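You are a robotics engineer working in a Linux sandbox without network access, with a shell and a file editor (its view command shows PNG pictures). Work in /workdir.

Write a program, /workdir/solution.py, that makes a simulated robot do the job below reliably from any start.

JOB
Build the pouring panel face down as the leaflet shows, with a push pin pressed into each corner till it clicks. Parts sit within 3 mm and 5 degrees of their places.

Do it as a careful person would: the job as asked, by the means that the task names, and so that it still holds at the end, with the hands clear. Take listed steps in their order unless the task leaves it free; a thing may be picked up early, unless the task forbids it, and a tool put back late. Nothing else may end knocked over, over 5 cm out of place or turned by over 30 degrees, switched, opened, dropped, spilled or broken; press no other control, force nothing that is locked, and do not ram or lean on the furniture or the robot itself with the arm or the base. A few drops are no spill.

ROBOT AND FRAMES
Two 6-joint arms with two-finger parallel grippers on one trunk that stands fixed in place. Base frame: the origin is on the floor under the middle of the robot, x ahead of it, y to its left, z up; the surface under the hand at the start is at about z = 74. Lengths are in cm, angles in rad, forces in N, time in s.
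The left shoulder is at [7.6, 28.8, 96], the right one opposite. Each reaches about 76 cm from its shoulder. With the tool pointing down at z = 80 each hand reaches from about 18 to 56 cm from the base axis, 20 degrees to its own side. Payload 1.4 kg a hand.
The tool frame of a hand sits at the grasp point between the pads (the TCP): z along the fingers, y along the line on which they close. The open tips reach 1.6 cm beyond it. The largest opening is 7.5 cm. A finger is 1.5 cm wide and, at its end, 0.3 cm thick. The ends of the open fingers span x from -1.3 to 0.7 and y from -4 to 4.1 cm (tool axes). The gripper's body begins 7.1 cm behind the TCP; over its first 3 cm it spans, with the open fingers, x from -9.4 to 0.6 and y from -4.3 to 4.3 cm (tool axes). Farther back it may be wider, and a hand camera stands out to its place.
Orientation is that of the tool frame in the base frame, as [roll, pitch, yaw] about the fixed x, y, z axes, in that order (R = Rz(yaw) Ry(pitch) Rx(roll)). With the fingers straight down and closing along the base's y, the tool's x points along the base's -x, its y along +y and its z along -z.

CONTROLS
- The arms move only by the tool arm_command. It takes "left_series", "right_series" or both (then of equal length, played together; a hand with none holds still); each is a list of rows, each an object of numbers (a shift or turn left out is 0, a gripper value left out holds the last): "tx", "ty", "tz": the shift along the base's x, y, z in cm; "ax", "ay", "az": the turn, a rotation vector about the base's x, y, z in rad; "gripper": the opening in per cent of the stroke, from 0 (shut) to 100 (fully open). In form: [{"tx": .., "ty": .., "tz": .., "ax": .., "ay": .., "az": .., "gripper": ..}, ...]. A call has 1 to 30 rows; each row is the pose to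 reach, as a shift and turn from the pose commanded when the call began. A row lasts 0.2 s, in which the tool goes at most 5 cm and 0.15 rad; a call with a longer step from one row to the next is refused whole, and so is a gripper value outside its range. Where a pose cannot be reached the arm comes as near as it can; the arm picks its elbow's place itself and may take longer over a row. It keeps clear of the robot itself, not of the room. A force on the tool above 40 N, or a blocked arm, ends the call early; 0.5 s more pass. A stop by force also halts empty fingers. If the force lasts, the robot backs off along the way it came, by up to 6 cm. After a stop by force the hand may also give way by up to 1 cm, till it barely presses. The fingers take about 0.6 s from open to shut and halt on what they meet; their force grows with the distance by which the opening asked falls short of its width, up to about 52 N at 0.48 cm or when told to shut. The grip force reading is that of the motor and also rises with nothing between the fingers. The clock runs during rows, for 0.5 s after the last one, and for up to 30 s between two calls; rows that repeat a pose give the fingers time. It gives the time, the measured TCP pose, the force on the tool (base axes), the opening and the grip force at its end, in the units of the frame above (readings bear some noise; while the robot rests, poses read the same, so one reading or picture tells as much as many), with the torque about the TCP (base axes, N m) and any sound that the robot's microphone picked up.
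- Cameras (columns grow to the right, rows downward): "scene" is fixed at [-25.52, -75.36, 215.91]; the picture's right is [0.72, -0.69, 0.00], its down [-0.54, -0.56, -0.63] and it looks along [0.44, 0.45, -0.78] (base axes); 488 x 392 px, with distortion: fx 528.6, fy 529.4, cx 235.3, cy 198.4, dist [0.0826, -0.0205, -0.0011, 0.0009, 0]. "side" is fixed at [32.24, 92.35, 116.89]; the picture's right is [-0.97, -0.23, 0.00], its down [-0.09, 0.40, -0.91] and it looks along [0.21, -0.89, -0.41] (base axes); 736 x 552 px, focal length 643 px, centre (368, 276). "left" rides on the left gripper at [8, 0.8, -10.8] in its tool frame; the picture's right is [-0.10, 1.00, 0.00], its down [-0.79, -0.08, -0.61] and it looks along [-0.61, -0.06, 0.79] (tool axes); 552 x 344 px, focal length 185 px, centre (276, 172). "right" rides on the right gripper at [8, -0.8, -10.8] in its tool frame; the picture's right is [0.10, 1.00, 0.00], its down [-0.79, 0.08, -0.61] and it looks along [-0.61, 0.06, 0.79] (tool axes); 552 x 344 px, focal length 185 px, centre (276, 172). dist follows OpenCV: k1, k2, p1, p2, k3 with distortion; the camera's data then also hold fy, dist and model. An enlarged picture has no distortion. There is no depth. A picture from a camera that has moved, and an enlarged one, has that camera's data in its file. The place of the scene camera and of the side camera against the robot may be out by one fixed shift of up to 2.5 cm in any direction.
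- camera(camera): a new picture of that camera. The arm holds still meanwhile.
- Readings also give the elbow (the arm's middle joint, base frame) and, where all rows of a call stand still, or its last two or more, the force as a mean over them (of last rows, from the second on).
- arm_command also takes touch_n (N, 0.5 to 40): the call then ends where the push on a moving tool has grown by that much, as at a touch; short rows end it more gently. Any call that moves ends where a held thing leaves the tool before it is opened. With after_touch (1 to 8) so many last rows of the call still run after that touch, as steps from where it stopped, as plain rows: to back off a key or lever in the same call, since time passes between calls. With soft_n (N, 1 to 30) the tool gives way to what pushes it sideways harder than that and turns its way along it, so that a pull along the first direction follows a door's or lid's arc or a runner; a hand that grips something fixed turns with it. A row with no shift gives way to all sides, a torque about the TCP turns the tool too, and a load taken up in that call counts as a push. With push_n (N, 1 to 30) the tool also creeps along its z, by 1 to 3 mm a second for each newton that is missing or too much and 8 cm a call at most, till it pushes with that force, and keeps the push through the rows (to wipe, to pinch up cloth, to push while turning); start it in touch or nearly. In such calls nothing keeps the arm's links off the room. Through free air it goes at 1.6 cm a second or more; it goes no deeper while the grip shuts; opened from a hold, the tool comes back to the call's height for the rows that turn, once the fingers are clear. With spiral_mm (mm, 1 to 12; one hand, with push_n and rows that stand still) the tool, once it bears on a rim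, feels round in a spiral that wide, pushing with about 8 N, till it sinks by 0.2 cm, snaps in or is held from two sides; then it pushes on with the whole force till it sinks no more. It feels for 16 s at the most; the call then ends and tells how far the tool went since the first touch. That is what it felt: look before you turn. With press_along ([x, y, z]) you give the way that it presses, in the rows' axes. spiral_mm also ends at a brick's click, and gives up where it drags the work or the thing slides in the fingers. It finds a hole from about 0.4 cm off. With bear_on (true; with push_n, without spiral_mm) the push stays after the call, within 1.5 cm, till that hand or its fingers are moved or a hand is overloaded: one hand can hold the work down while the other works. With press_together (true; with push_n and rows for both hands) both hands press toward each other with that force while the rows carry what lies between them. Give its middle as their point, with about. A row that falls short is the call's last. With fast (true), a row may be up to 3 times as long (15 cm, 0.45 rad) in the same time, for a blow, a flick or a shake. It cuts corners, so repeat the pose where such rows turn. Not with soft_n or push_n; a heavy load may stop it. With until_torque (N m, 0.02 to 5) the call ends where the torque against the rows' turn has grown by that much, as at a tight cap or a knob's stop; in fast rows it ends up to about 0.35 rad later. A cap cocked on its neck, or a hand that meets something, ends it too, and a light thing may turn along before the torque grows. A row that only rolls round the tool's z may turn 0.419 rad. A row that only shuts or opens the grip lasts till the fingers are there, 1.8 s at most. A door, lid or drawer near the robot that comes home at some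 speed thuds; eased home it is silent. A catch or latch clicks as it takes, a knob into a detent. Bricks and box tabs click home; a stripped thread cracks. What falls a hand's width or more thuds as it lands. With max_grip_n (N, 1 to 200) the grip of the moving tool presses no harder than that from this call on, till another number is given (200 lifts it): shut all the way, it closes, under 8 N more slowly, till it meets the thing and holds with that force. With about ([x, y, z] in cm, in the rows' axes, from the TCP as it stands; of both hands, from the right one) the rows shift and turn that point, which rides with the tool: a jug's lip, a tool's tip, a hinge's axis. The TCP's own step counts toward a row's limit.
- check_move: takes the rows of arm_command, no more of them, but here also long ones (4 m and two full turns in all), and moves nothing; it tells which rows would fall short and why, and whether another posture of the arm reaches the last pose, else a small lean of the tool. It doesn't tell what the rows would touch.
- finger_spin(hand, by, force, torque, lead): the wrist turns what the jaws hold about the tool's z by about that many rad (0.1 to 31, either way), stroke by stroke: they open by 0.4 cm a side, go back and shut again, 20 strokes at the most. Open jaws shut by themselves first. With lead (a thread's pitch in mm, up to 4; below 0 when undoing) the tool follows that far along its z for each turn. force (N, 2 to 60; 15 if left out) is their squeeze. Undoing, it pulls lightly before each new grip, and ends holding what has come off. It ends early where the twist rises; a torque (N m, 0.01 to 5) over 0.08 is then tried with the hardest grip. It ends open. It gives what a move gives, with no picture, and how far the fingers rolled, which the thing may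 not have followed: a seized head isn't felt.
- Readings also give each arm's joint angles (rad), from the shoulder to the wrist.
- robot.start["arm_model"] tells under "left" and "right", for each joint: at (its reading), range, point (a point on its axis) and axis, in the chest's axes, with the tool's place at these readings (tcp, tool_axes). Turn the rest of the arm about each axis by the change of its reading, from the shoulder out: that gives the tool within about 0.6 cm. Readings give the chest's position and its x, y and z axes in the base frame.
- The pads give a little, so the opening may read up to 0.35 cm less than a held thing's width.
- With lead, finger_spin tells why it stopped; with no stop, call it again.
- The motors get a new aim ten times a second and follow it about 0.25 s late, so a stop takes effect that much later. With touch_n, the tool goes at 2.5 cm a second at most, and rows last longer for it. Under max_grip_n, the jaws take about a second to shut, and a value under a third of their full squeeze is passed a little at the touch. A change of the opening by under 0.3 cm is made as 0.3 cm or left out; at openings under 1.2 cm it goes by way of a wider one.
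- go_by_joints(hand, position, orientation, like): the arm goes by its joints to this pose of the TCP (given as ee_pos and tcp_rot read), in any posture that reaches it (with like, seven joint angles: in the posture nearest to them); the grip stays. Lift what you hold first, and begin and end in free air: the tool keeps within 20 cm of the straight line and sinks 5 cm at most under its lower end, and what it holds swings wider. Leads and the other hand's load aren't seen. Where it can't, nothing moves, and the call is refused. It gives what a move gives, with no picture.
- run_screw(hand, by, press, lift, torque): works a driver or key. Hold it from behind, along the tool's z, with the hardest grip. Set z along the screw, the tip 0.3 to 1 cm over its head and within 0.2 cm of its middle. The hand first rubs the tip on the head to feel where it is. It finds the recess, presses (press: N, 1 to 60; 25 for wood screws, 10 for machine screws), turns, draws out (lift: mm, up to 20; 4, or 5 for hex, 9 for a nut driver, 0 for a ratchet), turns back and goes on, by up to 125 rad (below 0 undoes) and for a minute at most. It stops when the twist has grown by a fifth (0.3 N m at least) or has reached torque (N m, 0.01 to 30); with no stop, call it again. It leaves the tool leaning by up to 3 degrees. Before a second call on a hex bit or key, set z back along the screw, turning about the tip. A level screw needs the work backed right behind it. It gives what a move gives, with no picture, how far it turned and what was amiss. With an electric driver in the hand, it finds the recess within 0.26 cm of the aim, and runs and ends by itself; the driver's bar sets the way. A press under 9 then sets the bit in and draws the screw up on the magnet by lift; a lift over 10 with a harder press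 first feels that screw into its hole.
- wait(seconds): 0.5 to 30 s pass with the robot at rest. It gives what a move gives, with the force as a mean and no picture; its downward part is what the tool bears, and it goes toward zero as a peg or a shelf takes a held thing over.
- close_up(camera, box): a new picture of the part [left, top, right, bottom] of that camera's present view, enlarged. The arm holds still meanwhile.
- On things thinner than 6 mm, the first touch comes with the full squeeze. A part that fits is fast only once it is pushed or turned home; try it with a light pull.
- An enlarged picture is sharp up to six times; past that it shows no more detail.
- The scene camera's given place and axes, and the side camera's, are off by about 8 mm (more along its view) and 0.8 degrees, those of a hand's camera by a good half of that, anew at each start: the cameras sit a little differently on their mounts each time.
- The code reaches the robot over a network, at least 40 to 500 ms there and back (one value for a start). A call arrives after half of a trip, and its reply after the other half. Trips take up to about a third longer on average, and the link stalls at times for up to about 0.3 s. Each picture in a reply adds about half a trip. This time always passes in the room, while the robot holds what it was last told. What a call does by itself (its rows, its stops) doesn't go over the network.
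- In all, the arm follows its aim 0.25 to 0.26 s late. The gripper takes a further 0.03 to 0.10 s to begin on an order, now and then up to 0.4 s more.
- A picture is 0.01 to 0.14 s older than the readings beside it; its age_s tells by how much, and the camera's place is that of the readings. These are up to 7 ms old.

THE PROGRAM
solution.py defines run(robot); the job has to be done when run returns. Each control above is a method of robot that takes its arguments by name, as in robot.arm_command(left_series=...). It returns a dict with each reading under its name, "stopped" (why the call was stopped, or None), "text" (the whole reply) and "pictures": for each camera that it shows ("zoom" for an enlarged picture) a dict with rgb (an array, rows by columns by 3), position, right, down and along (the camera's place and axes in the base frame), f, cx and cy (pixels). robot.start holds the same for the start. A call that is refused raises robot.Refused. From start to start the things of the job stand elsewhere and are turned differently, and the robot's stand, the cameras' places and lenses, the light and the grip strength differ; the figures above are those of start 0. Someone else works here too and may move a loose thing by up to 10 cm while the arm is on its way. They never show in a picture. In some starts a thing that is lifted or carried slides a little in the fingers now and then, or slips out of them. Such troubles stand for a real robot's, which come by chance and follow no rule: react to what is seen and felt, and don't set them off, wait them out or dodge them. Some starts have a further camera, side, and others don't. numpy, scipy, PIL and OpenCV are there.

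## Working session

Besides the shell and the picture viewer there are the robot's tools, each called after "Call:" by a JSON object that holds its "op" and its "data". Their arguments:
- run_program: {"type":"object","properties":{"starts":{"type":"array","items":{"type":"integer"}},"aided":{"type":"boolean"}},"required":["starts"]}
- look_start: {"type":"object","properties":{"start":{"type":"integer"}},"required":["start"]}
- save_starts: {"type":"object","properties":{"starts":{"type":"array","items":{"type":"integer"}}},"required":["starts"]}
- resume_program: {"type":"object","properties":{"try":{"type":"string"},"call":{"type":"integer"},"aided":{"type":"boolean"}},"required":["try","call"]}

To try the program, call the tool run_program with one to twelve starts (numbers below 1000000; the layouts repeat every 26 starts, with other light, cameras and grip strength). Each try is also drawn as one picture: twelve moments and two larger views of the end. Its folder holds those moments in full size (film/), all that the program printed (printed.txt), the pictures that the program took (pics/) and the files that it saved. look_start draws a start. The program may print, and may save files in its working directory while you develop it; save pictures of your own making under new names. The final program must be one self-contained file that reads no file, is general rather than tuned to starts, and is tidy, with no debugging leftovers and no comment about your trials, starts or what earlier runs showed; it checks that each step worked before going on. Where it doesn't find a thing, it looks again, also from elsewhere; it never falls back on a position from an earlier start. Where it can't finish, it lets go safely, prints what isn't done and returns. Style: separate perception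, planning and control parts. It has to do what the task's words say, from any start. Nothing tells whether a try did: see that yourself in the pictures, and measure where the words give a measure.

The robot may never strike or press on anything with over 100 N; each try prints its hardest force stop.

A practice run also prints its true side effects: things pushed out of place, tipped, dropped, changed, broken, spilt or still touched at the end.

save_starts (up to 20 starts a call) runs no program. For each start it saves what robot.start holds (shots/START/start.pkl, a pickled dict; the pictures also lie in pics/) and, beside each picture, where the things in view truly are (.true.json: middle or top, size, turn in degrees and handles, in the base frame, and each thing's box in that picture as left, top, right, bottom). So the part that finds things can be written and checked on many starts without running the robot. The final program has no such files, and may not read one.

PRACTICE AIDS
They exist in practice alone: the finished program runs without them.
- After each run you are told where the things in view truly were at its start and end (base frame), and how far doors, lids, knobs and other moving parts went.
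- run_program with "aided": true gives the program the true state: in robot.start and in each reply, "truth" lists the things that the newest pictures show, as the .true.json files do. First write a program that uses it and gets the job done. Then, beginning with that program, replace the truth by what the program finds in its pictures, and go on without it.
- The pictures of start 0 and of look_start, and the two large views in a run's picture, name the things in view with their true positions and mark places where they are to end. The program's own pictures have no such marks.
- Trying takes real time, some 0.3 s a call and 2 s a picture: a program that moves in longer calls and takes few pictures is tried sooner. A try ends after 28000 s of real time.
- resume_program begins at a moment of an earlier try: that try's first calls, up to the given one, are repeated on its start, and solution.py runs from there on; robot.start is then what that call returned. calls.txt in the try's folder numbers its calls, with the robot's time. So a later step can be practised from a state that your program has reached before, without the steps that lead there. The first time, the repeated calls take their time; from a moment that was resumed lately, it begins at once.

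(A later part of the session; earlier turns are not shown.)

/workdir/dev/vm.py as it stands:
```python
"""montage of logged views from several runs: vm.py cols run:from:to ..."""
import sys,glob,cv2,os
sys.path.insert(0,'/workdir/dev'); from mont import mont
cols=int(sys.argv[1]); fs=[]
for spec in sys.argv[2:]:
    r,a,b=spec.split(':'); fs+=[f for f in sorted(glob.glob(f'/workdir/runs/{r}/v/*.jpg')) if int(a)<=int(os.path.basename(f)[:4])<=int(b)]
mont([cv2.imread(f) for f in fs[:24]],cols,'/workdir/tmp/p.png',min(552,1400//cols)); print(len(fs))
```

```bash
cd /workdir; cat src/i_skills.py
```

```text
# Heights above its seat: at which a part meets its dowel, below which it is on it, and at which it comes to rest.
Heights = collections.namedtuple('Heights', 'entry on rest')
HEIGHTS = {LONG_BAR: Heights(DOWEL_HEIGHT, 1.2, 0.0), SHORT_BAR: Heights(DOWEL_HEIGHT - BAR_HEIGHT / 2, 0.8, 0.0),
           BLOCK: Heights(BLOCK_PLATE, 0.35, 0.0), PIN: Heights(NEEDLE, 1.0, 0.85)}
PANEL_DOUBT = spread(0.3, 0.012, 0.15, 0.004)


def mating_points(shape):
    """The points of a part that have to meet the dowels."""
    if shape is PIN:
        return np.array([[0, 0, -NEEDLE]])
    return np.array([middle for middle, *_ in shape.rings[1::2]])


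def misfit(part, panel, seat):
    """How far a part's mating points are from their places, in the panel's frame."""
    points = mating_points(part.shape)
    return carry(inverse(panel.pose) @ part.pose, points) - carry(seat, points)


class Inspector:
    """Looks at the work through the hand that does it; each check raises Trouble where things are amiss."""

    def __init__(self, robot):
        self.robot, self.scene = robot, robot.scene

    def lose(self, part):
        self.scene.forget(part)
        raise Trouble(f'a {part.shape.name} is not where it was')

    def doubt(self, part):
        """A part that is not seen on its seat gets a second look before it counts as lost."""
        if part is self.scene.doubted:
            self.lose(part)
        self.scene.doubted = part
        raise Trouble(f'a {part.shape.name} is not to be seen on its seat')

    def check_panel(self, fit, *ignored):
        if fit.support(*(thing for thing in self.scene.assembly() if thing not in ignored))[0] < 0.42:
            self.scene.panel_lost = True
            raise Trouble('the panel is not where it was')

    def check_assembly(self, fit):
        """The uppermost parts may have been knocked off again, or may hang on top of a dowel."""
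        DEBUG('audit', self.scene, fit)
        uppermost = next(filter(None, map(self.scene.mounted, (BLOCK, SHORT_BAR, LONG_BAR))), [])
        amiss = [part for part in uppermost if fit.misses(part, 0.36 if part.shape is BLOCK else 0.45)]
        self.check_panel(fit, *amiss[:1])
        for part in amiss:
            self.doubt(part)

    def measure_panel(self, hand, doubt, slack):
        scene = self.scene
        view = hand.look(scene.panel.corners())
        fit = align([view], scene.things, {scene.panel: doubt}, slack, scene.assembly())
        DEBUG('view', view, scene.assembly(), scene.things, f'panel {fit.support()[0]:.2f}')
        DEBUG('log', f'  panel {fit.support()[0]:.2f} at {scene.panel.pose[:3, 3]} {np.degrees(yaw_of(scene.panel.pose)):.1f}')
        self.check_panel(fit)

    def confirm(self, hand, part, afresh=False):
        """Measures a lying part anew; afresh, it is also tried turned."""
        turns = {PIN: (0, 180), BLOCK: (0, 90, 180, 270)}.get(part.shape, (0,)) if afresh else (0,)
        around = (-16, -8, 0, 8, 16) if part.shape is PIN and afresh else (0,)
        groups = [[Body(part.shape, swung(part.pose, part.middle, (turn + more) * DEG)) for more in around]
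                  for turn in turns]
        view = hand.look(part.corners(), margin=1.5)
        body, score = best_match(view, self.scene.without(part), groups, 1.2)
        DEBUG('log', f'  confirm {score:.2f} moved {step_between(part.pose, body.pose).round(2)}')
        if score < LIKELY - 0.1:
            self.lose(part)
        part.pose = body.pose

    def fit_load(self, hand, views, free, guesses=()):
        """Fits the held part as it was gripped, as otherwise guessed, and as if it had slid; keeps the best fit."""
        part, pads = hand.load, hand.pose @ make_pose(at=UP)
        fitted = [part] + self.scene.assembly() * bool(free)
        firm = (0.12, 0.12, 0.1), (0.006, 0.001, 0.015)
        if part.shape is PIN:
            firm = ((0.15, 0.15, 0.15), (0.1, 0.05, 0.1)) if guesses else ((0.08, 0.08, 0.08), (0.04, 0.03, 0.04))
        slid = (0.6, 0.15, 0.6), (0.04, 0.25, 0.04)
        before, results = {thing: thing.pose for thing in free}, []
        for local, doubt in [(local, firm) for local in (hand.gripped, *guesses)] + [(hand.gripped, slid)]:
            part.local = local
            for thing, pose in before.items():
                thing.pose = pose
            fit = align(views, self.scene.things, free | {part: spread_in(pads, *doubt, part.pose)},
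                        2.0 if doubt is slid else 0.8, fitted)
            deeper = (part.middle - carry(hand.pose @ local, part.shape.middle)) @ views[0].camera.pose[:3, 2]
            score = fit.support(part)[0] - (0.1 + 0.15 * abs(deeper) * (part.shape is PIN)) * (doubt is slid)
            results.append((score, doubt, fit, [thing.pose for thing in fit.things]))
        _, doubt, fit, poses = max(results, key=lambda result: result[0])
        for thing, pose in zip(fit.things, poses):
            thing.pose = pose
        DEBUG('view', views[0], fitted, self.scene.things, f'load {fit.support(part)[0]:.2f} {fit.support()[0]:.2f}')
        DEBUG('log', f'  load {"/".join(f"{r[2].support(part)[0]:.2f}" for r in results)} all {fit.support()[0]:.2f} gap {hand.gap} slip {step_between(hand.gripped, part.local).round(2)} ' + ''.join(f'panel {step_between(p, t.pose)[:3].round(2)}' for t, p in before.items()))
        if free:
            self.check_assembly(fit)
        if fit.support(part)[0] < 0.35:
            part.local = hand.gripped
            hand.plan_to_lay_down()
            raise Trouble(f'the {part.shape.name} is not to be seen in the fingers')
        if guesses or doubt is slid:
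            hand.gripped = part.local

    def check_load(self, hand, guesses=()):
        self.fit_load(hand, [hand.look(hand.load.corners(), margin=2.0)], {}, guesses)

    def seat_views(self, hand, part, seat, wide=True):
        """A close picture of a part and its nearer dowel and, for a bar or if wide, one of the whole panel."""
        panel, marks = self.scene.panel, mating_points(part.shape)
        mark = marks[norm(carry(part.pose, marks) - hand.camera().pose[:3, 3]).argmin()]
        small = part.shape in (PIN, BLOCK)
        near = carry(part.pose, mark), carry(panel.pose @ seat, mark), part.corners() if small else hand.pose[:3, 3]
        view = hand.look(np.vstack(near), margin=2.0)
        return [view, hand.look(panel.corners(), view.camera)] if wide or not small else [view]

    def inspect(self, hand, part, seat, height):
        """Checks that a part sits at about that height above its seat, and measures it; else finds how it lies."""
        panel, things = self.scene.panel, self.scene.things
        part.ride_on(panel)
        part.local = raised(seat, height)
        views = self.seat_views(hand, part, seat)
        seated = lying(0.1, 0.01)
        if part.shape is PIN:
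            seated = spread_in(part.pose @ make_pose(at=-NEEDLE * UP), (0.04, 0.04, 0.3), (0.08, 0.08, 0.01), part.pose)
        for doubt, slack in ((seated, 0.8), (spread(0.3, 0.1, 0.6), 2.0)):
            part.local = raised(seat, height)
            fit = align(views, things, {panel: PANEL_DOUBT, part: doubt}, slack, self.scene.assembly())
            off = misfit(part, panel, seat)
            DEBUG('view', views[0], self.scene.assembly(), things, f'inspect {fit.support(part)[0]:.2f} {fit.support()[0]:.2f}')
            DEBUG('log', f'  inspect {fit.support(part)[0]:.2f} all {fit.support()[0]:.2f} off {off.round(2).tolist()} tilt {part.local[:2, 2].round(2)}')
            if fit.support(part)[0] > 0.5:
                break
        else:
            part.local = raised(seat, height)
            self.check_panel(fit, part)
            self.doubt(part)
        DEBUG('audit', self.scene, fit)
        aside, above = (0.5, NEEDLE + 0.3) if part.shape is PIN else (0.25, 0.3)
        if norm(off[:, :2]).max() > aside or off[:, 2].max() > above:
            part.ride_on(None)
            raise Trouble(f'a {part.shape.name} does not sit right')
        part.local = raised(seat, height)
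        return off[:, 2].max()

    def review(self, part):
        """Looks at a part on its seat again, from close by and from elsewhere."""
        merits = {hand: lookouts.close_sight(part) for hand, lookouts in self.robot.lookouts.items()}
        hand = max(merits, key=lambda hand: merits[hand].max())
        self.robot.visit(hand, merits[hand])
        self.inspect(hand, part, part.local, 0.0)


class Seating:
    """Brings the part in a hand down onto its dowels. Heights and shifts aside count from the part's seat."""

    def __init__(self, inspector, hand, seat):
        self.inspector, self.hand, self.seat = inspector, hand, seat
        self.part, self.panel = hand.load, inspector.scene.panel
        self.entry, self.on, self.rest = HEIGHTS[self.part.shape]

    def at(self, height, aside=0.0):
        """The tool pose that holds the part there, and the part's mating points in the tool frame."""
        pose = self.panel.pose @ shifted(self.seat, height * UP + aside)
        return pose @ inverse(self.part.local), carry(self.part.local, mating_points(self.part.shape))

    def misfit(self):
        return misfit(self.part, self.panel, self.seat)

    def sight(self, wide=False):
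        views = self.inspector.seat_views(self.hand, self.part, self.seat, wide)
        self.inspector.fit_load(self.hand, views, {self.panel: PANEL_DOUBT})
        DEBUG('log', f'  seen {self.misfit().round(2).tolist()}')

    def line_up(self, height, aside):
        self.hand.slide(self.at(height, aside)[0])
        self.hand.settle(*self.at(height, aside), within=0.2, tries=3, depth=0.25)
        self.sight()

    def goes_on(self, aside):
        """Lowers the part further, if its dowels have let it pass; tells whether it is then seen to be on them."""
        for leeway in (0.0, 0.03, 0.06):
            if self.misfit()[:, 2].min() > self.entry + 0.03:
                return False
            self.hand.creep(*self.at(self.rest - 0.2, aside))
            DEBUG('log', f'  down {self.misfit().round(2).tolist()}')
            self.sight()
            off = self.misfit()
            beside = norm(off[:, :2]).max()
            if off[:, 2].max() < self.on + leeway * (beside < 0.15):
                return beside < (0.25 if self.part.shape is PIN else 0.6)
            if beside > 0.25:
                break
        return False

    def plunge_on(self):
        """A bar or a pin is lined up by eye and let down, a little elsewhere each time; tells whether it went on."""
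        hand, ready, drift = self.hand, self.entry + 0.7, np.zeros(3)
        for attempt in range(5):
            aside = 0.1 * rot_z(2.4 * attempt)[0] * (attempt > 1) - drift
            self.line_up(ready, aside)
            turn, way = hand.arm.steepest(*self.at(self.entry))
            lead = (0.3 * UP + 0.3 * way) @ self.panel.pose[:3, :3]
            hand.creep(*self.at(self.entry + 0.3, aside - lead))
            hand.settle(*self.at(self.entry + 0.3, aside - lead), way=way)
            DEBUG('log', f'  entry {(self.misfit() + lead).round(2).tolist()} joint {np.abs(turn).argmax()} way {way.round(2)} aside {aside.round(2)}')
            hand.plunge(turn, *self.at(self.entry - 0.3))
            DEBUG('log', f'  plunged {self.misfit().round(2).tolist()}')
            if self.goes_on(aside):
                return True
            off = self.misfit()
            drift = np.clip(drift + 0.5 * off.mean(0) * (1, 1, 0), -0.2, 0.2)
            hand.withdraw(max(ready - off[:, 2].min(), 0.4))
        return False

    def slip_in(self):
        """A block's foot is let down inside its corner and drawn against both bars, which guide it onto the dowel.

        Tells whether the foot got in. A finger may come to rest on a bar, so the block need not go all the way down.
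        """
        hand, ready, outward = self.hand, self.entry + 0.4, np.sign(self.seat[:3, 3]) * (1, 1, 0)
        for inset in (0.3, 0.5, 0.7):
            self.line_up(BLOCK_HEIGHT, -inset * outward)
            for aside in (-inset * outward, -0.1 * outward):
                hand.creep(*self.at(ready, aside))
            self.line_up(ready, -0.1 * outward)
            DEBUG('log', f'  entry {self.misfit().round(2).tolist()} tips {(self.misfit()[0, 2] + self.panel.pose[2, 3] + BAR_HEIGHT - carry(hand.pose, [(x, 0, FINGER_TIP) for x in (0.73, -0.45)])[:, 2].min()):.2f} out {outward}')
            if self.misfit()[0, 2] < ready + 0.35:
                break
            hand.withdraw(1.0)
        else:
            return False
        for height, tries in ((self.entry + 0.25, 7), (0.2, 4), (0.1, 4)):
            hand.settle(*self.at(height, 0.2 * outward), within=0.12, tries=tries)
            DEBUG('log', f'  down {self.misfit().round(2).tolist()} {hand.reply[hand.name + "_force"]}')
            self.sight()
            if self.misfit()[0, 2] < self.on:
                break
        return True


class Worker:
    """The things that a hand can do with a part; each raises Trouble where it doesn't come off."""

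    def __init__(self, robot):
        self.robot, self.scene = robot, robot.scene
        self.inspector = Inspector(robot)

    def hover(self, hand, tool, gap=None):
        self.robot.use(hand)
        self.robot.go(hand, hand.arm.motors_for(backed(tool, HOVER)), gap)

    def close_on(self, move, take):
        """Goes down to a pose from just above it, and grips there."""
        hand, name = move.hand, move.part.shape.name
        hand.slide(backed(take, 2.2))
        hand.settle(backed(take, 2.2), within=0.25, depth=0.4)
        if hand.creep(take) > 0.6:
            raise Trouble(f'the fingers do not get down to the {name}')
        hand.settle(take, within=0.15, tries=5, depth=0.12)
        hand.grip(0)
        DEBUG('log', f'  grip {hand.gap} of {move.grasp.width:.1f} miss {hand.miss(take, hand.TIPS)[0].round(2)} z {take[:3, 2].round(2)} y {take[:3, 1].round(2)}')
        if not -0.7 < hand.gap - move.grasp.width < 0.5:
            hand.grip(move.grasp.opening)
            raise Trouble(f'the fingers have not got the {name}')

    def draw_panel(self, move):
        """Takes hold of a bar on the panel, and by it slides the panel to a new pose."""
        hand, panel = move.hand, self.scene.panel
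        grip = inverse(panel.pose) @ move.take
        self.hover(hand, move.take, move.grasp.opening)
        self.inspector.measure_panel(hand, PANEL_DOUBT, 1.5)
        self.close_on(move, panel.pose @ grip)
        before = hand.pose
        hand.creep(move.put @ grip)
        hand.settle(move.put @ grip, within=0.5, tries=8, depth=1.0)
        hand.relax()
        moved = hand.pose @ inverse(before) @ panel.pose
        panel.pose = flat_pose(*moved[:2, 3], PANEL_Z, yaw_of(moved))
        hand.grip(move.grasp.opening)
        hand.withdraw()
        self.inspector.measure_panel(hand, spread(0.7, 0.04, 0.15, 0.004), 2.5)

    def pick(self, move):
        hand, part = move.hand, move.part
        grasp = inverse(part.pose) @ move.take
        self.hover(hand, move.take, move.grasp.opening)
        self.inspector.confirm(hand, part, afresh=True)
        change = step_between(move.take, part.pose @ grasp)
        if norm(change[:3]) > 1.0 or norm(change[3:]) > 0.15:
            return
        hand.slide(backed(part.pose @ grasp, 2.6))
        self.inspector.confirm(hand, part)
        take = part.pose @ grasp
        self.close_on(move, take)
        squared = Body(part.shape, take @ inverse(move.grasp.pose))
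        below = (part.middle - squared.middle) * UP
        across = (hand.miss(take, UP) - below) @ take[:3, 1] * take[:3, 1]
        as_lain = inverse(hand.pose) @ shifted(rolled(part.pose, squared.pose[:3, 1]), across)
        part.pose = shifted(squared.pose, below + across)
        hand.hold(part, move.grasp)
        hand.withdraw()
        self.inspector.check_load(hand, [as_lain if part.shape is PIN else part.local])

    def rake(self, stroke):
        """Draws a part along with the free end of the bar in the hand; the part has to be found anew afterwards."""
        hand, bar = stroke.move.hand, stroke.move.part
        self.hover(hand, raised(stroke.start, 1.0) @ inverse(bar.local))
        self.inspector.check_load(hand)
        tool = stroke.start @ inverse(bar.local)
        ends = carry(bar.local, mating_points(bar.shape))
        end = ends[[norm(ends).argmax()]]
        hand.slide(raised(tool, 2.5))
        hand.creep(tool, end)
        DEBUG('stage', hand, stroke, 'touch')
        hand.creep(shifted(tool, stroke.shift), end)
        DEBUG('stage', hand, stroke, 'drawn')
        hand.slide(shifted(tool, stroke.shift - unit(stroke.shift) + 0.5 * UP))
        hand.withdraw()
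        stroke.part.pose = shifted(stroke.part.pose, stroke.shift - RUN_UP * unit(stroke.shift))
        self.scene.forget(stroke.part)

    def lay_down(self, move):
        hand, part = move.hand, move.part
        self.hover(hand, move.put @ inverse(part.local))
        with contextlib.suppress(Trouble):
            self.inspector.check_load(hand)
        tool = move.put @ inverse(part.local)
        hand.slide(backed(tool, 1.0))
        hand.creep(tool)
        hand.relax()
        hand.release(move.grasp.opening)
        hand.withdraw()
        part.pose = move.put
        if move.grasp.tilt is not None:
            self.scene.forget(part)
        elif part.shape is PIN:
            self.inspector.confirm(hand, part, afresh=True)

    def let_down(self, hand):
        """Lowers the load right where it is till it rests on something, and lets go; it has to be found anew."""
        part = hand.load
        hand.withdraw(0.5)
        hand.creep(raised(hand.pose, TABLE_Z - part.corners()[:, 2].min()))
        hand.relax()
        hand.release(hand.grasp.opening)
        self.scene.forget(part)
        hand.withdraw()

    def mount(self, move):
        hand, part = move.hand, move.part
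        seating = Seating(self.inspector, hand, move.seat)
        self.hover(hand, seating.at(0)[0])
        seating.sight(wide=True)
        if not (seating.slip_in() if part.shape is BLOCK else seating.plunge_on()):
            hand.plan_to_lay_down()
            raise Trouble(f'the {part.shape.name} does not go on its dowel')
        for force in SETTING_FORCES if part.shape is PIN else [2.0]:
            hand.relax(force)
        hand.release(move.grasp.opening)
        hand.withdraw()
        self.inspector.inspect(hand, part, move.seat, seating.rest)

    def press(self, pin, hand, tool):
        """Takes a standing pin by its head from above and pushes it home; between pushes it is left to right itself."""
        panel, rest = self.scene.panel, HEIGHTS[PIN].rest
        seat = raised(pin.local, -rest)
        grasp = inverse(pin.pose) @ tool
        DEBUG('log', f'  {hand.name} q {hand.arm.motors_for(tool).round(2)} lean {np.degrees(angle_between(tool[:3, 2], -UP)):.0f}')
        self.hover(hand, tool, 4.0)
        self.inspector.inspect(hand, pin, seat, rest)
        home = panel.pose @ seat @ grasp
        hand.slide(raised(home, rest + 2.8))
        hand.settle(raised(home, rest + 2.8), within=0.2, depth=0.4)
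        if hand.creep(raised(home, rest)) > 0.6:
            raise Trouble('the fingers do not get down to the pin')
        for attempt in range(5):
            aside = 0.15 * rot_z(2.1 * attempt)[0] * (attempt > 1)
            hand.settle(shifted(home, aside + UP * (0.6 if attempt else rest)), np.array([PRESS_POINT]))
            hand.grip(0)
            DEBUG('log', f'  grip {hand.gap} {hand.miss(home, PRESS_POINT).round(2)}')
            if abs(hand.gap - PIN_WIDTH) > 0.4:
                hand.grip(4.0)
                raise Trouble('the fingers have not got the pin to press it')
            snapped = hand.push_down(shifted(home, aside), PRESS_POINT, PRESS_FORCE if attempt else 8.0)
            hand.grip(4.0)
            if snapped:
                break
        hand.withdraw()
        if self.inspector.inspect(hand, pin, seat, 0.0 if snapped else rest) > 0.2 and not snapped:
            raise Trouble('a pin does not click')
        pin.local = seat
```

```bash
cd /workdir; python3 dev/vm.py 4 067_start251:993:1033; python3 -c "
from PIL import Image
im=Image.open('tmp/p.png'); print(im.size)"; ls runs/067_start251 runs/067_start251/film
```

```text
10
(1400, 654)
runs/067_start251:
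audit.txt
calls.txt
film
film.png
log.txt
pics
printed.txt
replies.pkl
solution.py
st
start.pkl
v

runs/067_start251/film:
00_0s.png
01_55s.png
02_153s.png
03_262s.png
04_521s.png
05_794s.png
06_1089s.png
07_1341s.png
08_1834s.png
09_2261s.png
10_2930s.png
11_3204s.png
```

View /workdir/tmp/p.png

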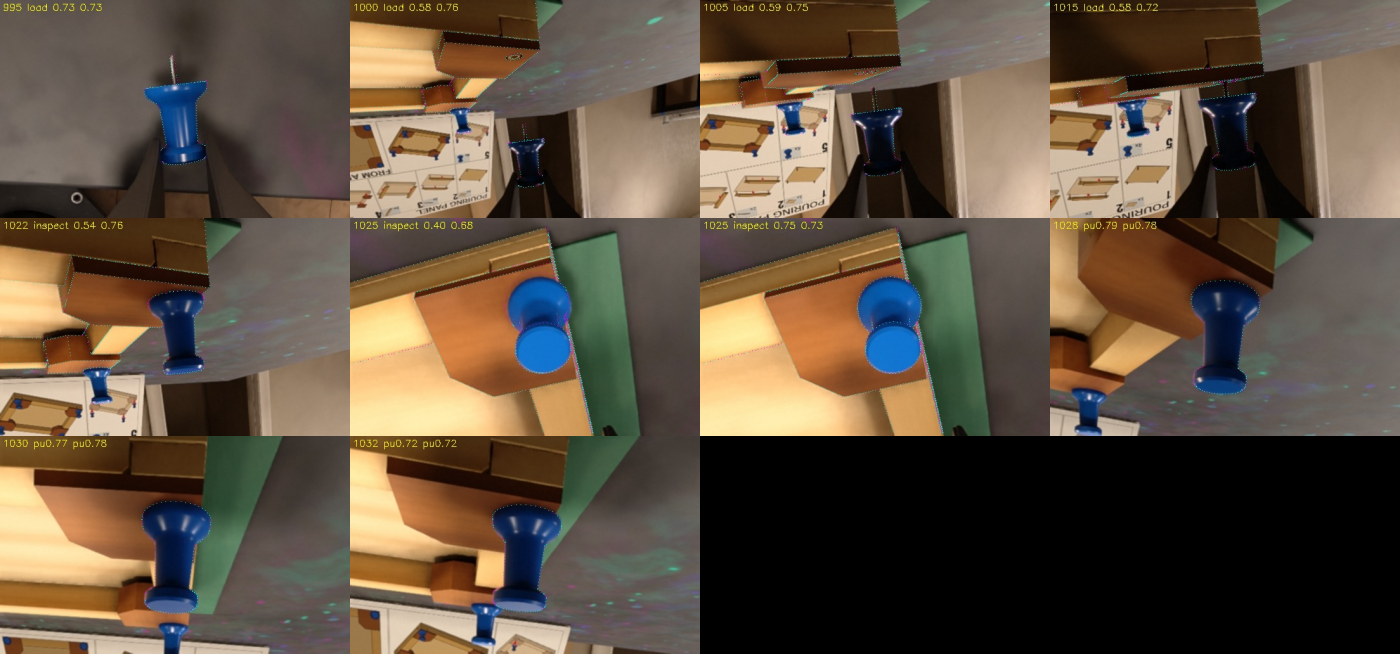

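```bash
cd /workdir; cat src/a_base.py src/f_plan.py
```

```text
"""Builds the pouring panel: long bars, short bars, corner blocks, push pins.

Geometry     poses and the shapes of the parts
Perception   finds parts and fits their edges in the pictures
Kinematics   the arms, and what their readings leave out
Planning     grasps, free places and clear paths
Control      moves, grips and presses
Job          the steps of the leaflet, each checked before the next

Lengths are in cm, angles in rad, forces in N; poses are 4 x 4 matrices, or stacks of them.
"""
import collections
import contextlib
import functools
import itertools

import cv2
import numpy as np
from scipy.linalg import eigh
from scipy.ndimage import grey_erosion
from scipy.optimize import least_squares, linprog
from scipy.spatial import ConvexHull
from scipy.spatial.transform import Rotation


class Trouble(Exception):
    """A step did not go as planned."""


# ================================================================= geometry

UP = np.array([0.0, 0.0, 1.0])
DEG = np.pi / 180


def rot_about(axis, angle):
    a, b = (axis + 1) % 3, (axis + 2) % 3
    rot = np.zeros(np.shape(angle) + (3, 3))
    rot[..., axis, axis] = 1
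    rot[..., a, a] = rot[..., b, b] = np.cos(angle)
    rot[..., b, a] = np.sin(angle)
    rot[..., a, b] = -rot[..., b, a]
    return rot


rot_x, rot_y, rot_z = (functools.partial(rot_about, axis) for axis in range(3))


def rot_of(vector):
    return cv2.Rodrigues(np.array(vector, float))[0]


def vector_of(rot):
    return Rotation.from_matrix(rot.reshape(-1, 3, 3)).as_rotvec().reshape(rot.shape[:-1])


def make_pose(rot=np.eye(3), at=(0, 0, 0)):
    pose = np.zeros(np.broadcast_shapes(rot.shape[:-2], np.shape(at)[:-1]) + (4, 4))
    pose[..., :3, :3], pose[..., :3, 3], pose[..., 3, 3] = rot, at, 1
    return pose


def flat_pose(x, y, z, yaw=0.0):
    return make_pose(rot_z(yaw), np.stack(np.broadcast_arrays(x, y, z), -1))


def inverse(pose):
    rot = pose[..., :3, :3].swapaxes(-1, -2)
    return make_pose(rot, -(rot @ pose[..., :3, 3:])[..., 0])


def carry(pose, points):
    at = pose[..., None, :3, 3] if pose.ndim > 2 and np.ndim(points) > 1 else pose[..., :3, 3]
    return np.asarray(points, float) @ pose[..., :3, :3].swapaxes(-1, -2) + at


def shifted(pose, by):
    return make_pose(pose[..., :3, :3], pose[..., :3, 3] + by)


def raised(pose, by):
    return shifted(pose, np.multiply.outer(by, UP))


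def nudged(pose, step):
    """The pose shifted by step[:3] and turned about its own origin by step[3:]."""
    return make_pose(rot_of(step[3:]) @ pose[..., :3, :3], pose[..., :3, 3] + step[:3])


def swung(pose, middle, angle):
    """The pose turned about the upright through a point."""
    return make_pose(rot_z(angle), middle) @ shifted(pose, -middle)


def step_between(old, new):
    turn = vector_of(new[..., :3, :3] @ old[..., :3, :3].swapaxes(-1, -2))
    return np.concatenate([new[..., :3, 3] - old[..., :3, 3], turn], -1)


def yaw_of(pose):
    return np.arctan2(pose[..., 1, 0], pose[..., 0, 0])


def wrap(angle):
    return (angle + np.pi) % (2 * np.pi) - np.pi


def norm(vectors):
    return np.linalg.norm(vectors, axis=-1)


def unit(vectors):
    vectors = np.asarray(vectors, float)
    return vectors / np.maximum(norm(vectors), 1e-12)[..., None]


def angle_between(a, b):
    return np.arccos(np.clip((unit(a) * unit(b)).sum(-1), -1, 1))


def turn_onto(a, b):
    """The smallest rotation that takes direction a to direction b."""
    return rot_of(unit(np.cross(a, b)) * angle_between(a, b))


def rolled(pose, toward):
    """The pose turned about its own z till its y is as near as it can be to a direction."""
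    x, y, _ = toward @ pose[:3, :3]
    return pose @ make_pose(rot_z(np.arctan2(-x, y)))


def level_map(xs, ys, z):
    """The points of a level grid, as an array of xs by ys by 3."""
    return np.stack(np.meshgrid(xs, ys, [z], indexing='ij'), -1)[:, :, 0]


def grid(*axes):
    """Every combination of the axes' values, as one flat array for each axis."""
    return [axis.ravel() for axis in np.meshgrid(*axes, indexing='ij')]




# ================================================================= planning

# By how much an arm may go back, to its left and up as it leaves a place and before it comes to the next.
DETOURS = ((), (0, 0, 4), (0, 0, 8), (6, 0, 8), (-6, 0, 10), (2, 6, 4), (2, -6, 4), (12, 0, 12), (0, 0, 18),
           (16, 0, 18), (24, 0, 14))


def strain(arm, q):
    """How awkward each set of joint angles is; infinite where the arm can't take it."""
    low, high = np.maximum(arm.low, (-1.9, -0.6, 0.46, -9, -9, -9)), np.minimum(arm.high, (1.9, 9, 2.7, 9, 9, 9))
    room = np.minimum(q - low, high - q)
    outstretched = soft(q[..., 2], 0.66, 0.52)
    return np.where(room.min(-1) > 0.06, (soft(room, 0.35, 0) ** 2).sum(-1) + outstretched, np.inf)


def outline(hand, gap=None):
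    """Points all over the hand and its load, in the tool frame."""
    points = hand_shape(round(hand.gap if gap is None else gap, 1), hand.arm.side).skin
    return points if hand.load is None else np.vstack([points, carry(hand.load.local, hand.load.shape.skin)])


def route(scene, hand, goal, gap=None):
    """Joint angles to pass through on a clear way to the goal, or None."""
    arm, points = hand.arm, outline(hand, gap)

    def room(tool):
        return scene.clearance(carry(tool, points), hand.load)

    def drawn_back(q, back, aside, up):
        pose = arm.frames(q)[-1]
        out = unit((pose[:3, 3] - arm.root) * (1, 1, 0))
        return arm.bounded(arm.solve(shifted(pose, up * UP + aside * np.cross(UP, out) - back * out)))

    def clear(path):
        tools = arm.tool(np.vstack([np.linspace(a, b, 60) for a, b in zip(path, path[1:])]))
        steps = step_between(tools[:-1], tools[1:])
        gone = np.r_[0, np.cumsum(norm(steps[:, :3]) + 15 * norm(steps[:, 3:]))]
        margins = np.minimum(1.3, np.minimum(first + 0.3 * gone, last + 0.3 * (gone[-1] - gone)) - 0.6)
        samples = np.random.default_rng(0).permutation(np.unique(gone // 1.5, return_index=True)[1])
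        return all(room(tools[k]) > margins[k] for k in samples)

    first, last = room(arm.tool(hand.q)), room(arm.tool(goal))
    for detour in DETOURS:
        path = [hand.q, drawn_back(hand.q, *detour), drawn_back(goal, *detour), goal] if detour else [hand.q, goal]
        if clear(path):
            return path[1:]
    return None


class Lookouts:
    """Poses all over one arm's range from which its camera can look at the table."""

    def __init__(self, hand):
        self.hand = hand
        draw = functools.partial(np.random.default_rng(0).uniform, size=4000)
        heading, out = hand.arm.side * draw(-0.8, 1.3), draw(20, 56)
        at = np.c_[hand.arm.root[:2] + out[:, None] * np.c_[np.cos(heading), np.sin(heading)], draw(82, 110)]
        tools = tool_pose(at, heading + draw(-2, 2), draw(-38, 55) * DEG) @ make_pose(rot_x(draw(-0.25, 0.25)))
        q = hand.arm.solve(tools)
        lowest = carry(tools, np.vstack(hand_shape(FULL_GAP, hand.arm.side).corners))[..., 2].min(1)
        self.q = q[(strain(hand.arm, q) < 0.6) & (lowest > TABLE_Z + 5.5)]

    def sight(self, points):
        """How well each point is seen from each lookout, from 0 to 1."""
        lens = View(self.hand.lens, self.hand.camera())
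        free = lens.cover(self.hand.in_view(lens.camera), 6) == 0
        free[:8] = free[-8:] = free[:, :8] = free[:, -8:] = False
        cameras = self.hand.arm.tool(self.q) @ self.hand.arm.mount()
        local = carry(inverse(cameras), points)
        pixels = local[..., :2] / np.maximum(local[..., 2:], 1e-3) * lens.focal + lens.centre
        column, row = np.moveaxis(np.clip(pixels, 0, lens.size - 1).astype(int), -1, 0)
        far = norm(local)
        steep = (cameras[:, None, 2, 3] - points[:, 2]) / far
        return free[row, column] * soft(steep, 0.42, 0.72) * soft(far, 75, 42)

    def close_sight(self, body):
        """How well a body is seen as a whole from each lookout away from the present one; the nearer the better."""
        arm = self.hand.arm
        far = norm((arm.tool(self.q) @ arm.mount())[:, :3, 3] - body.middle)
        return self.sight(body.corners()).min(1) * self.elsewhere(0.25) / np.maximum(far, 20)

    def elsewhere(self, by):
        """Which lookouts differ from where the arm stands by more than that in some joint."""
        return np.abs(self.q - self.hand.q).max(1) > by

    def best(self, scene, merit):
        """The best lookout that the arm has a clear way to: its index and that way."""
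        points = outline(self.hand)
        for k in np.argsort(-merit)[:np.sum(merit > 0)]:
            if scene.clearance(carry(self.hand.arm.tool(self.q[k]), points), self.hand.load) > 1.5:
                path = route(scene, self.hand, self.q[k])
                if path is not None:
                    return k, path
        raise Trouble('there is no place to look from')


HOVER = 5.5
RELAY_COST = 2.5
EASY = 3.5      # the most that taking a part should cost
FAR = 57.0      # from an arm; a part beyond this is near the end of its reach
RUN_UP = 1.4    # from a rake to the part, as a stroke begins
HANDY_X = 42.0
PRESS_POINT = np.array([-0.1, 0, 0.42])
SETTING_FORCES = (2.5, 5.0, 0.0)    # one after the other; they sink a pin so far that it stands by itself
PRESS_FORCE = 26.0


# A tool pose in a part's frame, the part's width there, and the opening to come with. A final grasp will do for
# mounting the part, an exact one allows no leeway, and one with a tilt is for setting the part down at that tilt.
Grasp = collections.namedtuple('Grasp', 'pose width opening cost final exact tilt', defaults=(True, False, None))


def pads_on(point, yaw, lean, depth):
    """The tool pose whose pads hold a point, with the lowest corner of their tips that far below it."""
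    rot = tool_pose((0, 0, 0), yaw, lean)[:3, :3]
    tip, inward = rot @ (0.14, 0, FINGER_TIP), rot @ (-0.2, 0, -0.98)
    lowest = min((rot @ (x, 0, FINGER_TIP))[2] for x in (0.73, -0.45))
    return make_pose(rot, point - tip - inward * (lowest + depth - tip[2]) / inward[2])


def bar_grasps(shape):
    """To mount a bar it is held near one end, so that the camera sees that end's hole and its dowel."""
    hole = shape.bounds[1][0] - BAR_HALF_WIDTH
    places = {2.8: 0.1, 4.5: 0.1, 6: 0.0, 7.5: 0.6, hole: 0.1}     # from the hole, with their costs
    return [Grasp(flat_pose(0, 0, 0, flip) @ pads_on((along - hole, 0, 1.0), 0, lean * DEG, 0.7),
                  2 * BAR_HALF_WIDTH, 4.2, cost + (lean - 8) ** 2 / 2500, final=4 < along < 8)
            for flip in (0, np.pi) for along, cost in places.items() for lean in range(-25, 46, 10)]


def block_grasps():
    """The plate lies on the bars at the end, so to mount it the pads take it over its foot, and only just."""
    holds = [(side, 0.7, 0.35) for side in range(4)] + [(side, -1.9, 0.6) for side in range(2)]
    return [Grasp(pads_on((along * (1 - side % 2), along * (side % 2), 1.65), side * np.pi / 2, lean * DEG, depth),
                  2 * BLOCK_HALF, FULL_GAP, (lean - 5) ** 2 / 2500 + 0.5 * (along < 0), along > 0)
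            for side, along, depth in holds for lean in range(-25, 46, 10)]


def pin_grasps():
    """A lying pin is taken by its head, with the tool leaning so far that it can then hold the pin upright.

    Where the fingers can't get at it from the sides, it is taken from end to end to be laid elsewhere; a little
    off its axis, if it lies against something.
    """
    pin = lying_pin(0, 0, 0, 0)
    head, middle = carry(pin, PIN_HEAD), carry(pin, PIN.middle)
    final = {(0, -38): 0.1, (0, -35): 0.0, (0, -30): 0.2, (180, 45): 12.0}
    ways = {(yaw, lean): (lean - 5) ** 2 / 5000 for yaw in (0, 180) for lean in range(-25, 46, 10)} | final
    across = [Grasp(inverse(pin) @ pads_on(head, yaw * DEG, lean * DEG, 0.75), PIN_WIDTH, 3.5, cost,
                    final=(yaw, lean) in final)
              for (yaw, lean), cost in ways.items()]
    stances = [*itertools.product(range(-15, 46, 10), [0.0]), *itertools.product(range(5, 46, 10), (0.35, -0.4)),
               (35, 0.6), (45, 0.6)]
    lengthwise = [Grasp(inverse(pin) @ pads_on(middle + (0, side * ahead, 0), side * np.pi / 2, lean * DEG, 0.9),
                        PIN_HEIGHT + NEEDLE, 6.2, 1.5 + 4 * abs(ahead) + (lean - 5) ** 2 / 5000,
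                        final=False, exact=True)
                  for side in (-1, 1) for lean, ahead in stances]
    return across + lengthwise


def bar_turns(shape):
    """A bar on its side or its back is rolled so far that it falls onto its next side when it is let go."""
    for roll, to, lift in ((90, 38, 0.2), (-90, -38, 0.2), (180, 118, 0.5), (180, 242, 0.5)):
        rest, tilt = (rested(shape, rot_x(angle * DEG)) for angle in (roll, to))
        _, width, height = np.ptp(carry(rest, np.array(shape.bounds)), axis=0)
        for along, flip, lean in itertools.product((0, -3, 3), (0, np.pi), range(-15, 36, 10)):
            pose = inverse(rest) @ pads_on((along, 0, height - 0.45), flip, lean * DEG, 0.45)
            cost = (lean - 5) ** 2 / 2500 + abs(along) / 5
            yield rest[2, :3], Grasp(pose, width, width + 1.1, cost, False, True, raised(tilt, lift))


def block_turns():
    """A block on its back is taken by its foot and stood on its side, or first laid elsewhere as it is."""
    rest = rested(BLOCK, rot_x(np.pi))
    for foot, tilt, heading in (((1.22, 0.5, 0.45), rot_x(266 * DEG), 90), ((0.5, 1.22, 0.45), rot_y(94 * DEG), 0)):
        for flip, lean in itertools.product((0, 180), (-45, -40, -35, 0, 15, 30, 45, 50)):
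            pose = inverse(rest) @ pads_on(carry(rest, foot), (heading + flip) * DEG, lean * DEG, 0.55)
            cost, put = (0.0, rested(BLOCK, tilt)) if abs(lean) > 30 else (5.0, rest)
            yield rest[2, :3], Grasp(pose, 3.15, 4.6, cost, False, True, put)


GRASPS = {LONG_BAR: bar_grasps(LONG_BAR), SHORT_BAR: bar_grasps(SHORT_BAR), BLOCK: block_grasps(), PIN: pin_grasps()}
TURNS = {LONG_BAR: [*bar_turns(LONG_BAR)], SHORT_BAR: [*bar_turns(SHORT_BAR)], BLOCK: [*block_turns()], PIN: []}


def grasps_for(part):
    """The grasps for a part as it lies: those that turn it over if it needs that."""
    return [grasp for up, grasp in TURNS[part.shape] if up @ part.pose[2, :3] > 0.75] or GRASPS[part.shape]


# For each seat, in the panel's frame, the poses that are equally right there.
SEATS = {LONG_BAR: [flat_pose(x, 0, 0, np.array([-0.5, 0.5]) * np.pi) for x in DOWELS[:2, 0]],
         SHORT_BAR: [flat_pose(0, y, 0, np.array([0, np.pi])) for y in DOWELS[1:3, 1]],
         BLOCK: [flat_pose(*DOWELS[k], DOWEL_HEIGHT, np.array([np.pi + k * np.pi / 2])) @ make_pose(at=-BLOCK_HOLE)
                 for k in range(4)],
         PIN: [flat_pose(x, y, DOWEL_HEIGHT, np.arange(0, 360, 10) * DEG) for x, y in DOWELS]}


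def free_seats(scene, shape):
    taken = [part.local[:3, 3] for part in scene.mounted(shape)]
    return [seat for seat in SEATS[shape] if all(norm(seat[0, :3, 3] - place) > 3 for place in taken)]
< truncated lines 344-441 >
...evel = relief.around(berth)[cells].max(1) - relief.around(berth, cv2.erode)[cells].min(1) < 0.1
        hull = ConvexHull(scene.extent).equations
        on_table = (places[:, 2] < TABLE_Z + 0.05) & ((places[:, :2] @ hull[:, :2].T + hull[:, 2]).max(1) < -2.5)
        on_panel = (np.abs(places[:, 2] - PANEL_Z) < 0.1) & (part.shape is scene.due() and part.pose[2, 2] > -0.5)
        x, y, _ = np.moveaxis(carry(inverse(scene.panel.pose), points), -1, 0)
        before = ((x < -PANEL_HALF[0]) & (np.abs(y) < PANEL_HALF[1] + 2)).any(1)
        return frames[level & (on_table | on_panel) & ~before & (self.distance(places) < FAR - 2)][:2500]

    def plan(self, part, seats, relays):
        """The first move of the cheapest way with one of these numbers of relays, or None."""
        scene, held = self.scene, part.base in self.hands
        if (part.base.grasp if held else grasps_for(part)[0]).tilt is not None:
            return self.set_down(part)
        pairs = [(hand, grasp) for hand in self.hands for grasp in GRASPS[part.shape]]
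        starts, start_cost = leeway(part)
        if held:
            pairs.append((part.base, self.present_grasp(part)))
            starts, start_cost = starts[:1], start_cost[:1]
        seats = np.vstack(seats)
        goals = scene.panel.pose @ seats
        poses = np.vstack([starts, goals] + ([self.spots(part) @ level_pose(part.shape)] if any(relays) else []))
        begin, end, spots = np.split(np.arange(len(poses)), np.cumsum([len(starts), len(goals)]))
        cost = np.array([self.effort(hand, poses @ grasp.pose) + grasp.cost / 2 for hand, grasp in pairs])
        cost[:, begin] += start_cost
        cost[np.ix_([grasp.exact for _, grasp in pairs], begin[1:])] = np.inf
        cost[:, end] += 0.1 * (PANEL_HALF[0] - (goals - scene.panel.pose)[:, 0, 3])
        cost[:, spots] += 0.004 * norm(poses[spots, :2, 3] - scene.panel.pose[:2, 3])
        cost[np.ix_([not grasp.final for _, grasp in pairs], end)] = np.inf
        if held:
            cost[:, 0] = np.r_[np.full(len(pairs) - 1, np.inf), 0]
        checked = {(len(pairs) - 1, 0)} if held else set()
        for _ in range(1500):
            total, chain = self.cheapest(cost, begin, end, spots, relays)
            if not np.isfinite(total):
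                return None
            for pair, pose in [step for step in chain if step not in checked]:
                hand, grasp = pairs[pair]
                if not hand_fits(scene, hand.arm, poses[pose] @ grasp.pose, grasp.opening, part):
                    cost[pair, pose] = np.inf
                    break
                checked.add((pair, pose))
            else:
                (pair, first), (_, second) = chain[:2]
                hand, grasp = pairs[pair]
                seat = seats[second - len(starts)] if len(chain) == 2 else None
                return Move(total, part, hand, grasp, poses[first] @ grasp.pose, poses[second], seat)
        return None

    @staticmethod
    def present_grasp(part):
        """How a part is held; it still does for mounting if it is much like one of the grasps for that."""
        pose, planned = inverse(part.local), part.base.grasp
        steps = step_between(pose, np.array([grasp.pose for grasp in GRASPS[part.shape] if grasp.final]))
        final = planned.final and np.any((norm(steps[:, :3]) < 1.3) & (norm(steps[:, 3:]) < 0.45))
        return planned._replace(pose=pose, cost=0.0, final=final)

    @staticmethod
    def cheapest(cost, begin, end, spots, relays):
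        """The cheapest chain of (pair, pose) through the table of costs, and its total."""
        arrive, leave, between = cost[:, begin].min(1), cost[:, end].min(1), cost[:, spots]
        layers, totals = [], [arrive + leave]
        for _ in range(max(relays) if len(spots) else 0):
            laid = arrive[:, None] + between
            taken = laid.min(0) + RELAY_COST + between
            layers.append((laid, taken))
            arrive = taken.min(1)
            totals.append(arrive + leave)
        totals = np.where(np.isin(range(len(totals)), relays)[:, None], totals, np.inf)
        count, pair = np.unravel_index(totals.argmin(), totals.shape)
        chain = [(pair, end[cost[pair, end].argmin()])]
        for laid, taken in reversed(layers[:count]):
            spot = taken[pair].argmin()
            chain.append((pair, spots[spot]))
            pair = laid[:, spot].argmin()
            chain.append((pair, spots[spot]))
        chain.append((pair, begin[cost[pair, begin].argmin()]))
        return totals.min(), chain[::-1]

    def next_move(self, parts, seats, direct=True):
        """The cheapest first move of any of these parts; with direct, a cheap one without relays will do."""
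        for relays in ([0], [0, 1, 2]) if direct else ([1, 2],):
            move = cheapest_of(self.plan(part, seats, relays) for part in parts)
            if any(relays) or (move and move.cost < 2 * RELAY_COST):
                return move

    def set_down(self, part):
        """The easiest move that lays a part down anywhere, tilted as its grasp asks or else as it is held; or None."""
        spots, moves, options = self.spots(part), self.holds(part), []
        if part.base in self.hands:
            as_held = raised(rested(part.shape, rot_z(-yaw_of(part.pose)) @ part.pose[:3, :3]), 0.5)
            moves.append(moves[0]._replace(cost=20.0, grasp=moves[0].grasp._replace(tilt=as_held)))
        for move in moves:
            poses = spots @ (level_pose(part.shape) if move.grasp.tilt is None else move.grasp.tilt)
            costs = move.cost + self.effort(move.hand, poses @ move.grasp.pose)
            costs += 0.01 * norm(poses[:, :3, 3] - part.middle)
            options += [move._replace(cost=costs[k], put=poses[k]) for k in lowest_of(costs, 80)]
        for move in by_cost(options):
            if hand_fits(self.scene, move.hand.arm, move.put @ move.grasp.pose, move.grasp.opening, part):
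                return move
        return None

    def press_pose(self, pin, busy):
        """The hand and the tool pose to press a standing pin home: pads on its head, tips over its flange."""
        yaw, lean = grid(np.arange(0, 360, 10) * DEG, np.arange(0, 36, 5) * DEG)
        tools = tool_pose(pin.pose[:3, 3] + 1.85 * UP, yaw, lean) @ make_pose(at=-PRESS_POINT)
        options = []
        for hand in self.hands:
            costs = self.effort(hand, tools) + lean + 0.7 * (hand is not busy)
            for k in np.flatnonzero(np.isfinite(costs)):
                q = hand.arm.motors_for(tools[k])
                lag = hand.arm.lag_for(q, -PRESS_FORCE * UP, PRESS_POINT)
                options.append((costs[k] + strain(hand.arm, q + lag) + 40 * lag[3:] @ lag[3:], hand, tools[k]))
        for cost, hand, tool in sorted(options, key=lambda option: option[0]):
            if np.isfinite(cost) and hand_fits(self.scene, hand.arm, tool, 4.0, pin):
                return hand, tool
        raise Trouble('no hand can press a pin')

    def takes(self, part, *ignored):
        """The moves that take a part at ease, one for each hand and grasp that will do; the cheapest first."""
        grasps = grasps_for(part)
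        starts, start_cost = leeway(part)
        tools = starts @ np.array([grasp.pose for grasp in grasps])[:, None]
        costs = np.array([self.effort(hand, tools) for hand in self.hands]) + start_cost
        costs += [[grasp.cost / 2] for grasp in grasps]
        costs[:, [grasp.exact for grasp in grasps], 1:] = np.inf
        while costs.min() < EASY:
            side, kind, start = best = np.unravel_index(costs.argmin(), costs.shape)
            move = Move(costs[best], part, self.hands[side], grasps[kind], tools[kind, start], part.pose, None)
            costs[best] = np.inf
            if hand_fits(self.scene, move.hand.arm, move.take, move.grasp.opening, part, *ignored):
                costs[side, kind] = np.inf
                yield move

    def holds(self, part):
        """The ways to hold a part: as it is held, or else as it can be taken."""
        if part.base in self.hands:
            return [Move(0.0, part, part.base, self.present_grasp(part), None, None, None)]
        return list(self.takes(part))

    def within_reach(self, shape, pose):
        """Whether a part could be taken at a pose, once the other loose parts are out of the way."""
        return any(self.takes(Body(shape, pose), *(part for kind in PARTS for part in self.scene.loose(kind))))

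    def stranded(self):
        return [part for part in self.scene.lying() if not self.within_reach(part.shape, part.pose)]

    def remoteness(self, part):
        """A map of how far a part would have to slide from each place, around the other things, to be well in reach."""
        relief = Relief(self.scene.without(part, *(hand.load for hand in self.hands)))
        toll = 1.5 * (relief.around(3.6 if part.shape is BLOCK else 2.4) > TABLE_Z + 0.5)
        left = 99.0 * ((self.distance(relief.PLACES) > (54 if part.shape in BARS else 60)) | (toll > 0))
        steps = relief.STEP * np.hypot(*np.indices((5, 5)) - 2)
        for _ in range(45):
            left = np.minimum(left, grey_erosion(left, structure=-steps) + toll)
        return left

    def rake_shifts(self, part, way, remoteness):
        """The rake's shifts along a way that bring a part nearer or into reach however it turns, with their gains."""
        turns = np.array((-10, 10) if part.shape in BARS else (0, 60, 120)) * DEG
        skin, loads = carry(part.pose, part.shape.skin[::3]), [hand.load for hand in self.hands]
        needed, found = min(self.scene.room(skin, part, *loads), 0.6) - 0.1, []
        for length in np.arange(1, 12):
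            before, after = (remoteness[Relief.cells(part.middle + far * way)] for far in (0, length))
            if after > before + 6 or self.scene.room(skin + (length + 0.7) * way, part, *loads) < needed:
                break
            if length in (3, 5, 8, 11):
                poses = shifted(swung(part.pose, part.middle, turns), (length - 0.7) * way)
                reached = np.mean([self.within_reach(part.shape, pose) for pose in poses])
                gain = before - after + reached * (3 + 0.6 * after) - 0.1 * length
                found += [(gain, (length + RUN_UP) * way)] if gain > 1 else []
        return found

    def stroke_is_clear(self, stroke, room):
        """Whether bar and hand keep that far from the other things on their way down, along and up."""
        bar, grasp, arm = stroke.move.part, stroke.move.grasp, stroke.move.hand.arm
        fingers = hand_shape(round(grasp.width, 1), arm.side).skin[::2]
        points = np.vstack([carry(inverse(grasp.pose), bar.shape.skin), fingers])
        along = shifted(stroke.start @ grasp.pose, np.linspace(stroke.shift, 0 * stroke.shift, 7))
        above = [raised(along[-1], 2.5), backed(raised(along[-1], 1.0), HOVER), raised(along[0], HOVER)]
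        return all(self.scene.clearance(carry(tool, points), bar, stroke.part) > room for tool in [*along, *above])

    def best_stroke(self, part, holds):
        """The best stroke at a part, with a bar held by one of these moves; or None."""
        options, remoteness = [], self.remoteness(part)
        heights = Relief(self.scene.without(part, *(move.part for move in holds))).around(0.4)

        def price(move, poses):
            points = carry(poses, move.part.shape.skin[::4])
            room = (points[..., 2] - heights[Relief.cells(points)]).min(1)
            return np.where(room > 0.0, self.effort(move.hand, poses @ move.grasp.pose) + 1.5 * (room < 0.4), np.inf)

        for way in rot_z(np.arange(0, 360, 10) * DEG)[:, 0]:
            shifts = self.rake_shifts(part, way, remoteness)
            for move in holds if shifts else []:
                poses, costs = rake_poses(move.part, move.grasp.pose, part, way)
                costs += move.cost + 2 * price(move, poses)
                best = lowest_of(costs, 12)
                for gain, shift in shifts if best else []:
                    totals = costs[best] - gain + price(move, shifted(poses[best], shift))
                    options += [Stroke(total, move, part, pose, shift)
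                                for total, pose in zip(totals, poses[best]) if total < 2]
        options = by_cost(options)[:4000]
        return next((stroke for room in (0.44, 0.2) for stroke in options if self.stroke_is_clear(stroke, room)), None)

    def strokes(self):
        """The best stroke for each part out of reach; the bar in hand is preferred, and next a bar that is due."""
        bars, strokes = self.scene.loose(LONG_BAR) + self.scene.loose(SHORT_BAR), []
        for part in self.stranded():
            holds = {}
            for bar in [bar for bar in bars if bar is not part]:
                detour = 0 if bar.base else any(hand.load for hand in self.hands) + (bar.shape is not self.scene.due())
                for move in self.holds(bar):
                    *axes, along = move.grasp.pose[0] * np.sign(move.grasp.pose[0, 3])
                    near = norm((part.middle - move.hand.arm.root)[:2]) < 86
                    if near and move.grasp.tilt is None and along > 4:
                        kind = move.hand, bar.shape, round(along), *np.round(axes, 2)
                        holds[kind] = cheapest_of([holds.get(kind), move._replace(cost=move.cost / 3 + detour)])
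            strokes.append(self.best_stroke(part, holds.values()))
        return list(filter(None, strokes))

    def panel_goal(self):
        """Where to draw the panel, or None: on its mat, and so near that the far pins can be pressed firmly."""
        scene, panel = self.scene, self.scene.panel
        far = self.distance(carry(scene.mat.pose, DOWELS @ np.eye(2, 3))).max()
        step = step_between(panel.pose, shifted(scene.mat.pose, (-np.clip(far - 54.5, 0, 4.2), 0, PANEL_Z - TABLE_Z)))
        goal, assembly = panel.pose, scene.assembly()
        needed = min(scene.room(carry(goal, PANEL.skin), *assembly), 0.5) - 0.1
        for pose in (nudged(panel.pose, share * step) for share in np.linspace(0.1, 1, 10)):
            if scene.room(carry(pose, PANEL.skin), *assembly) < needed:
                break
            goal = pose
        return goal if norm(carry(goal, PANEL.skin) - carry(panel.pose, PANEL.skin)).max() > 2.6 else None

    def panel_move(self, goal):
        """The move that draws the panel to a goal by one of the bars on it, or None."""
        scene, options = self.scene, []
        for bar in scene.mounted(LONG_BAR) + scene.mounted(SHORT_BAR):
            for move in self.takes(bar):
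                tool = goal @ inverse(scene.panel.pose) @ move.take
                cost = move.cost + self.effort(move.hand, tool) + 0.1 * abs(move.grasp.pose[0, 3])
                if np.isfinite(cost) and hand_fits(scene, move.hand.arm, tool, move.grasp.opening, *scene.assembly()):
                    options.append(move._replace(cost=cost, put=goal))
        return cheapest_of(options)
```

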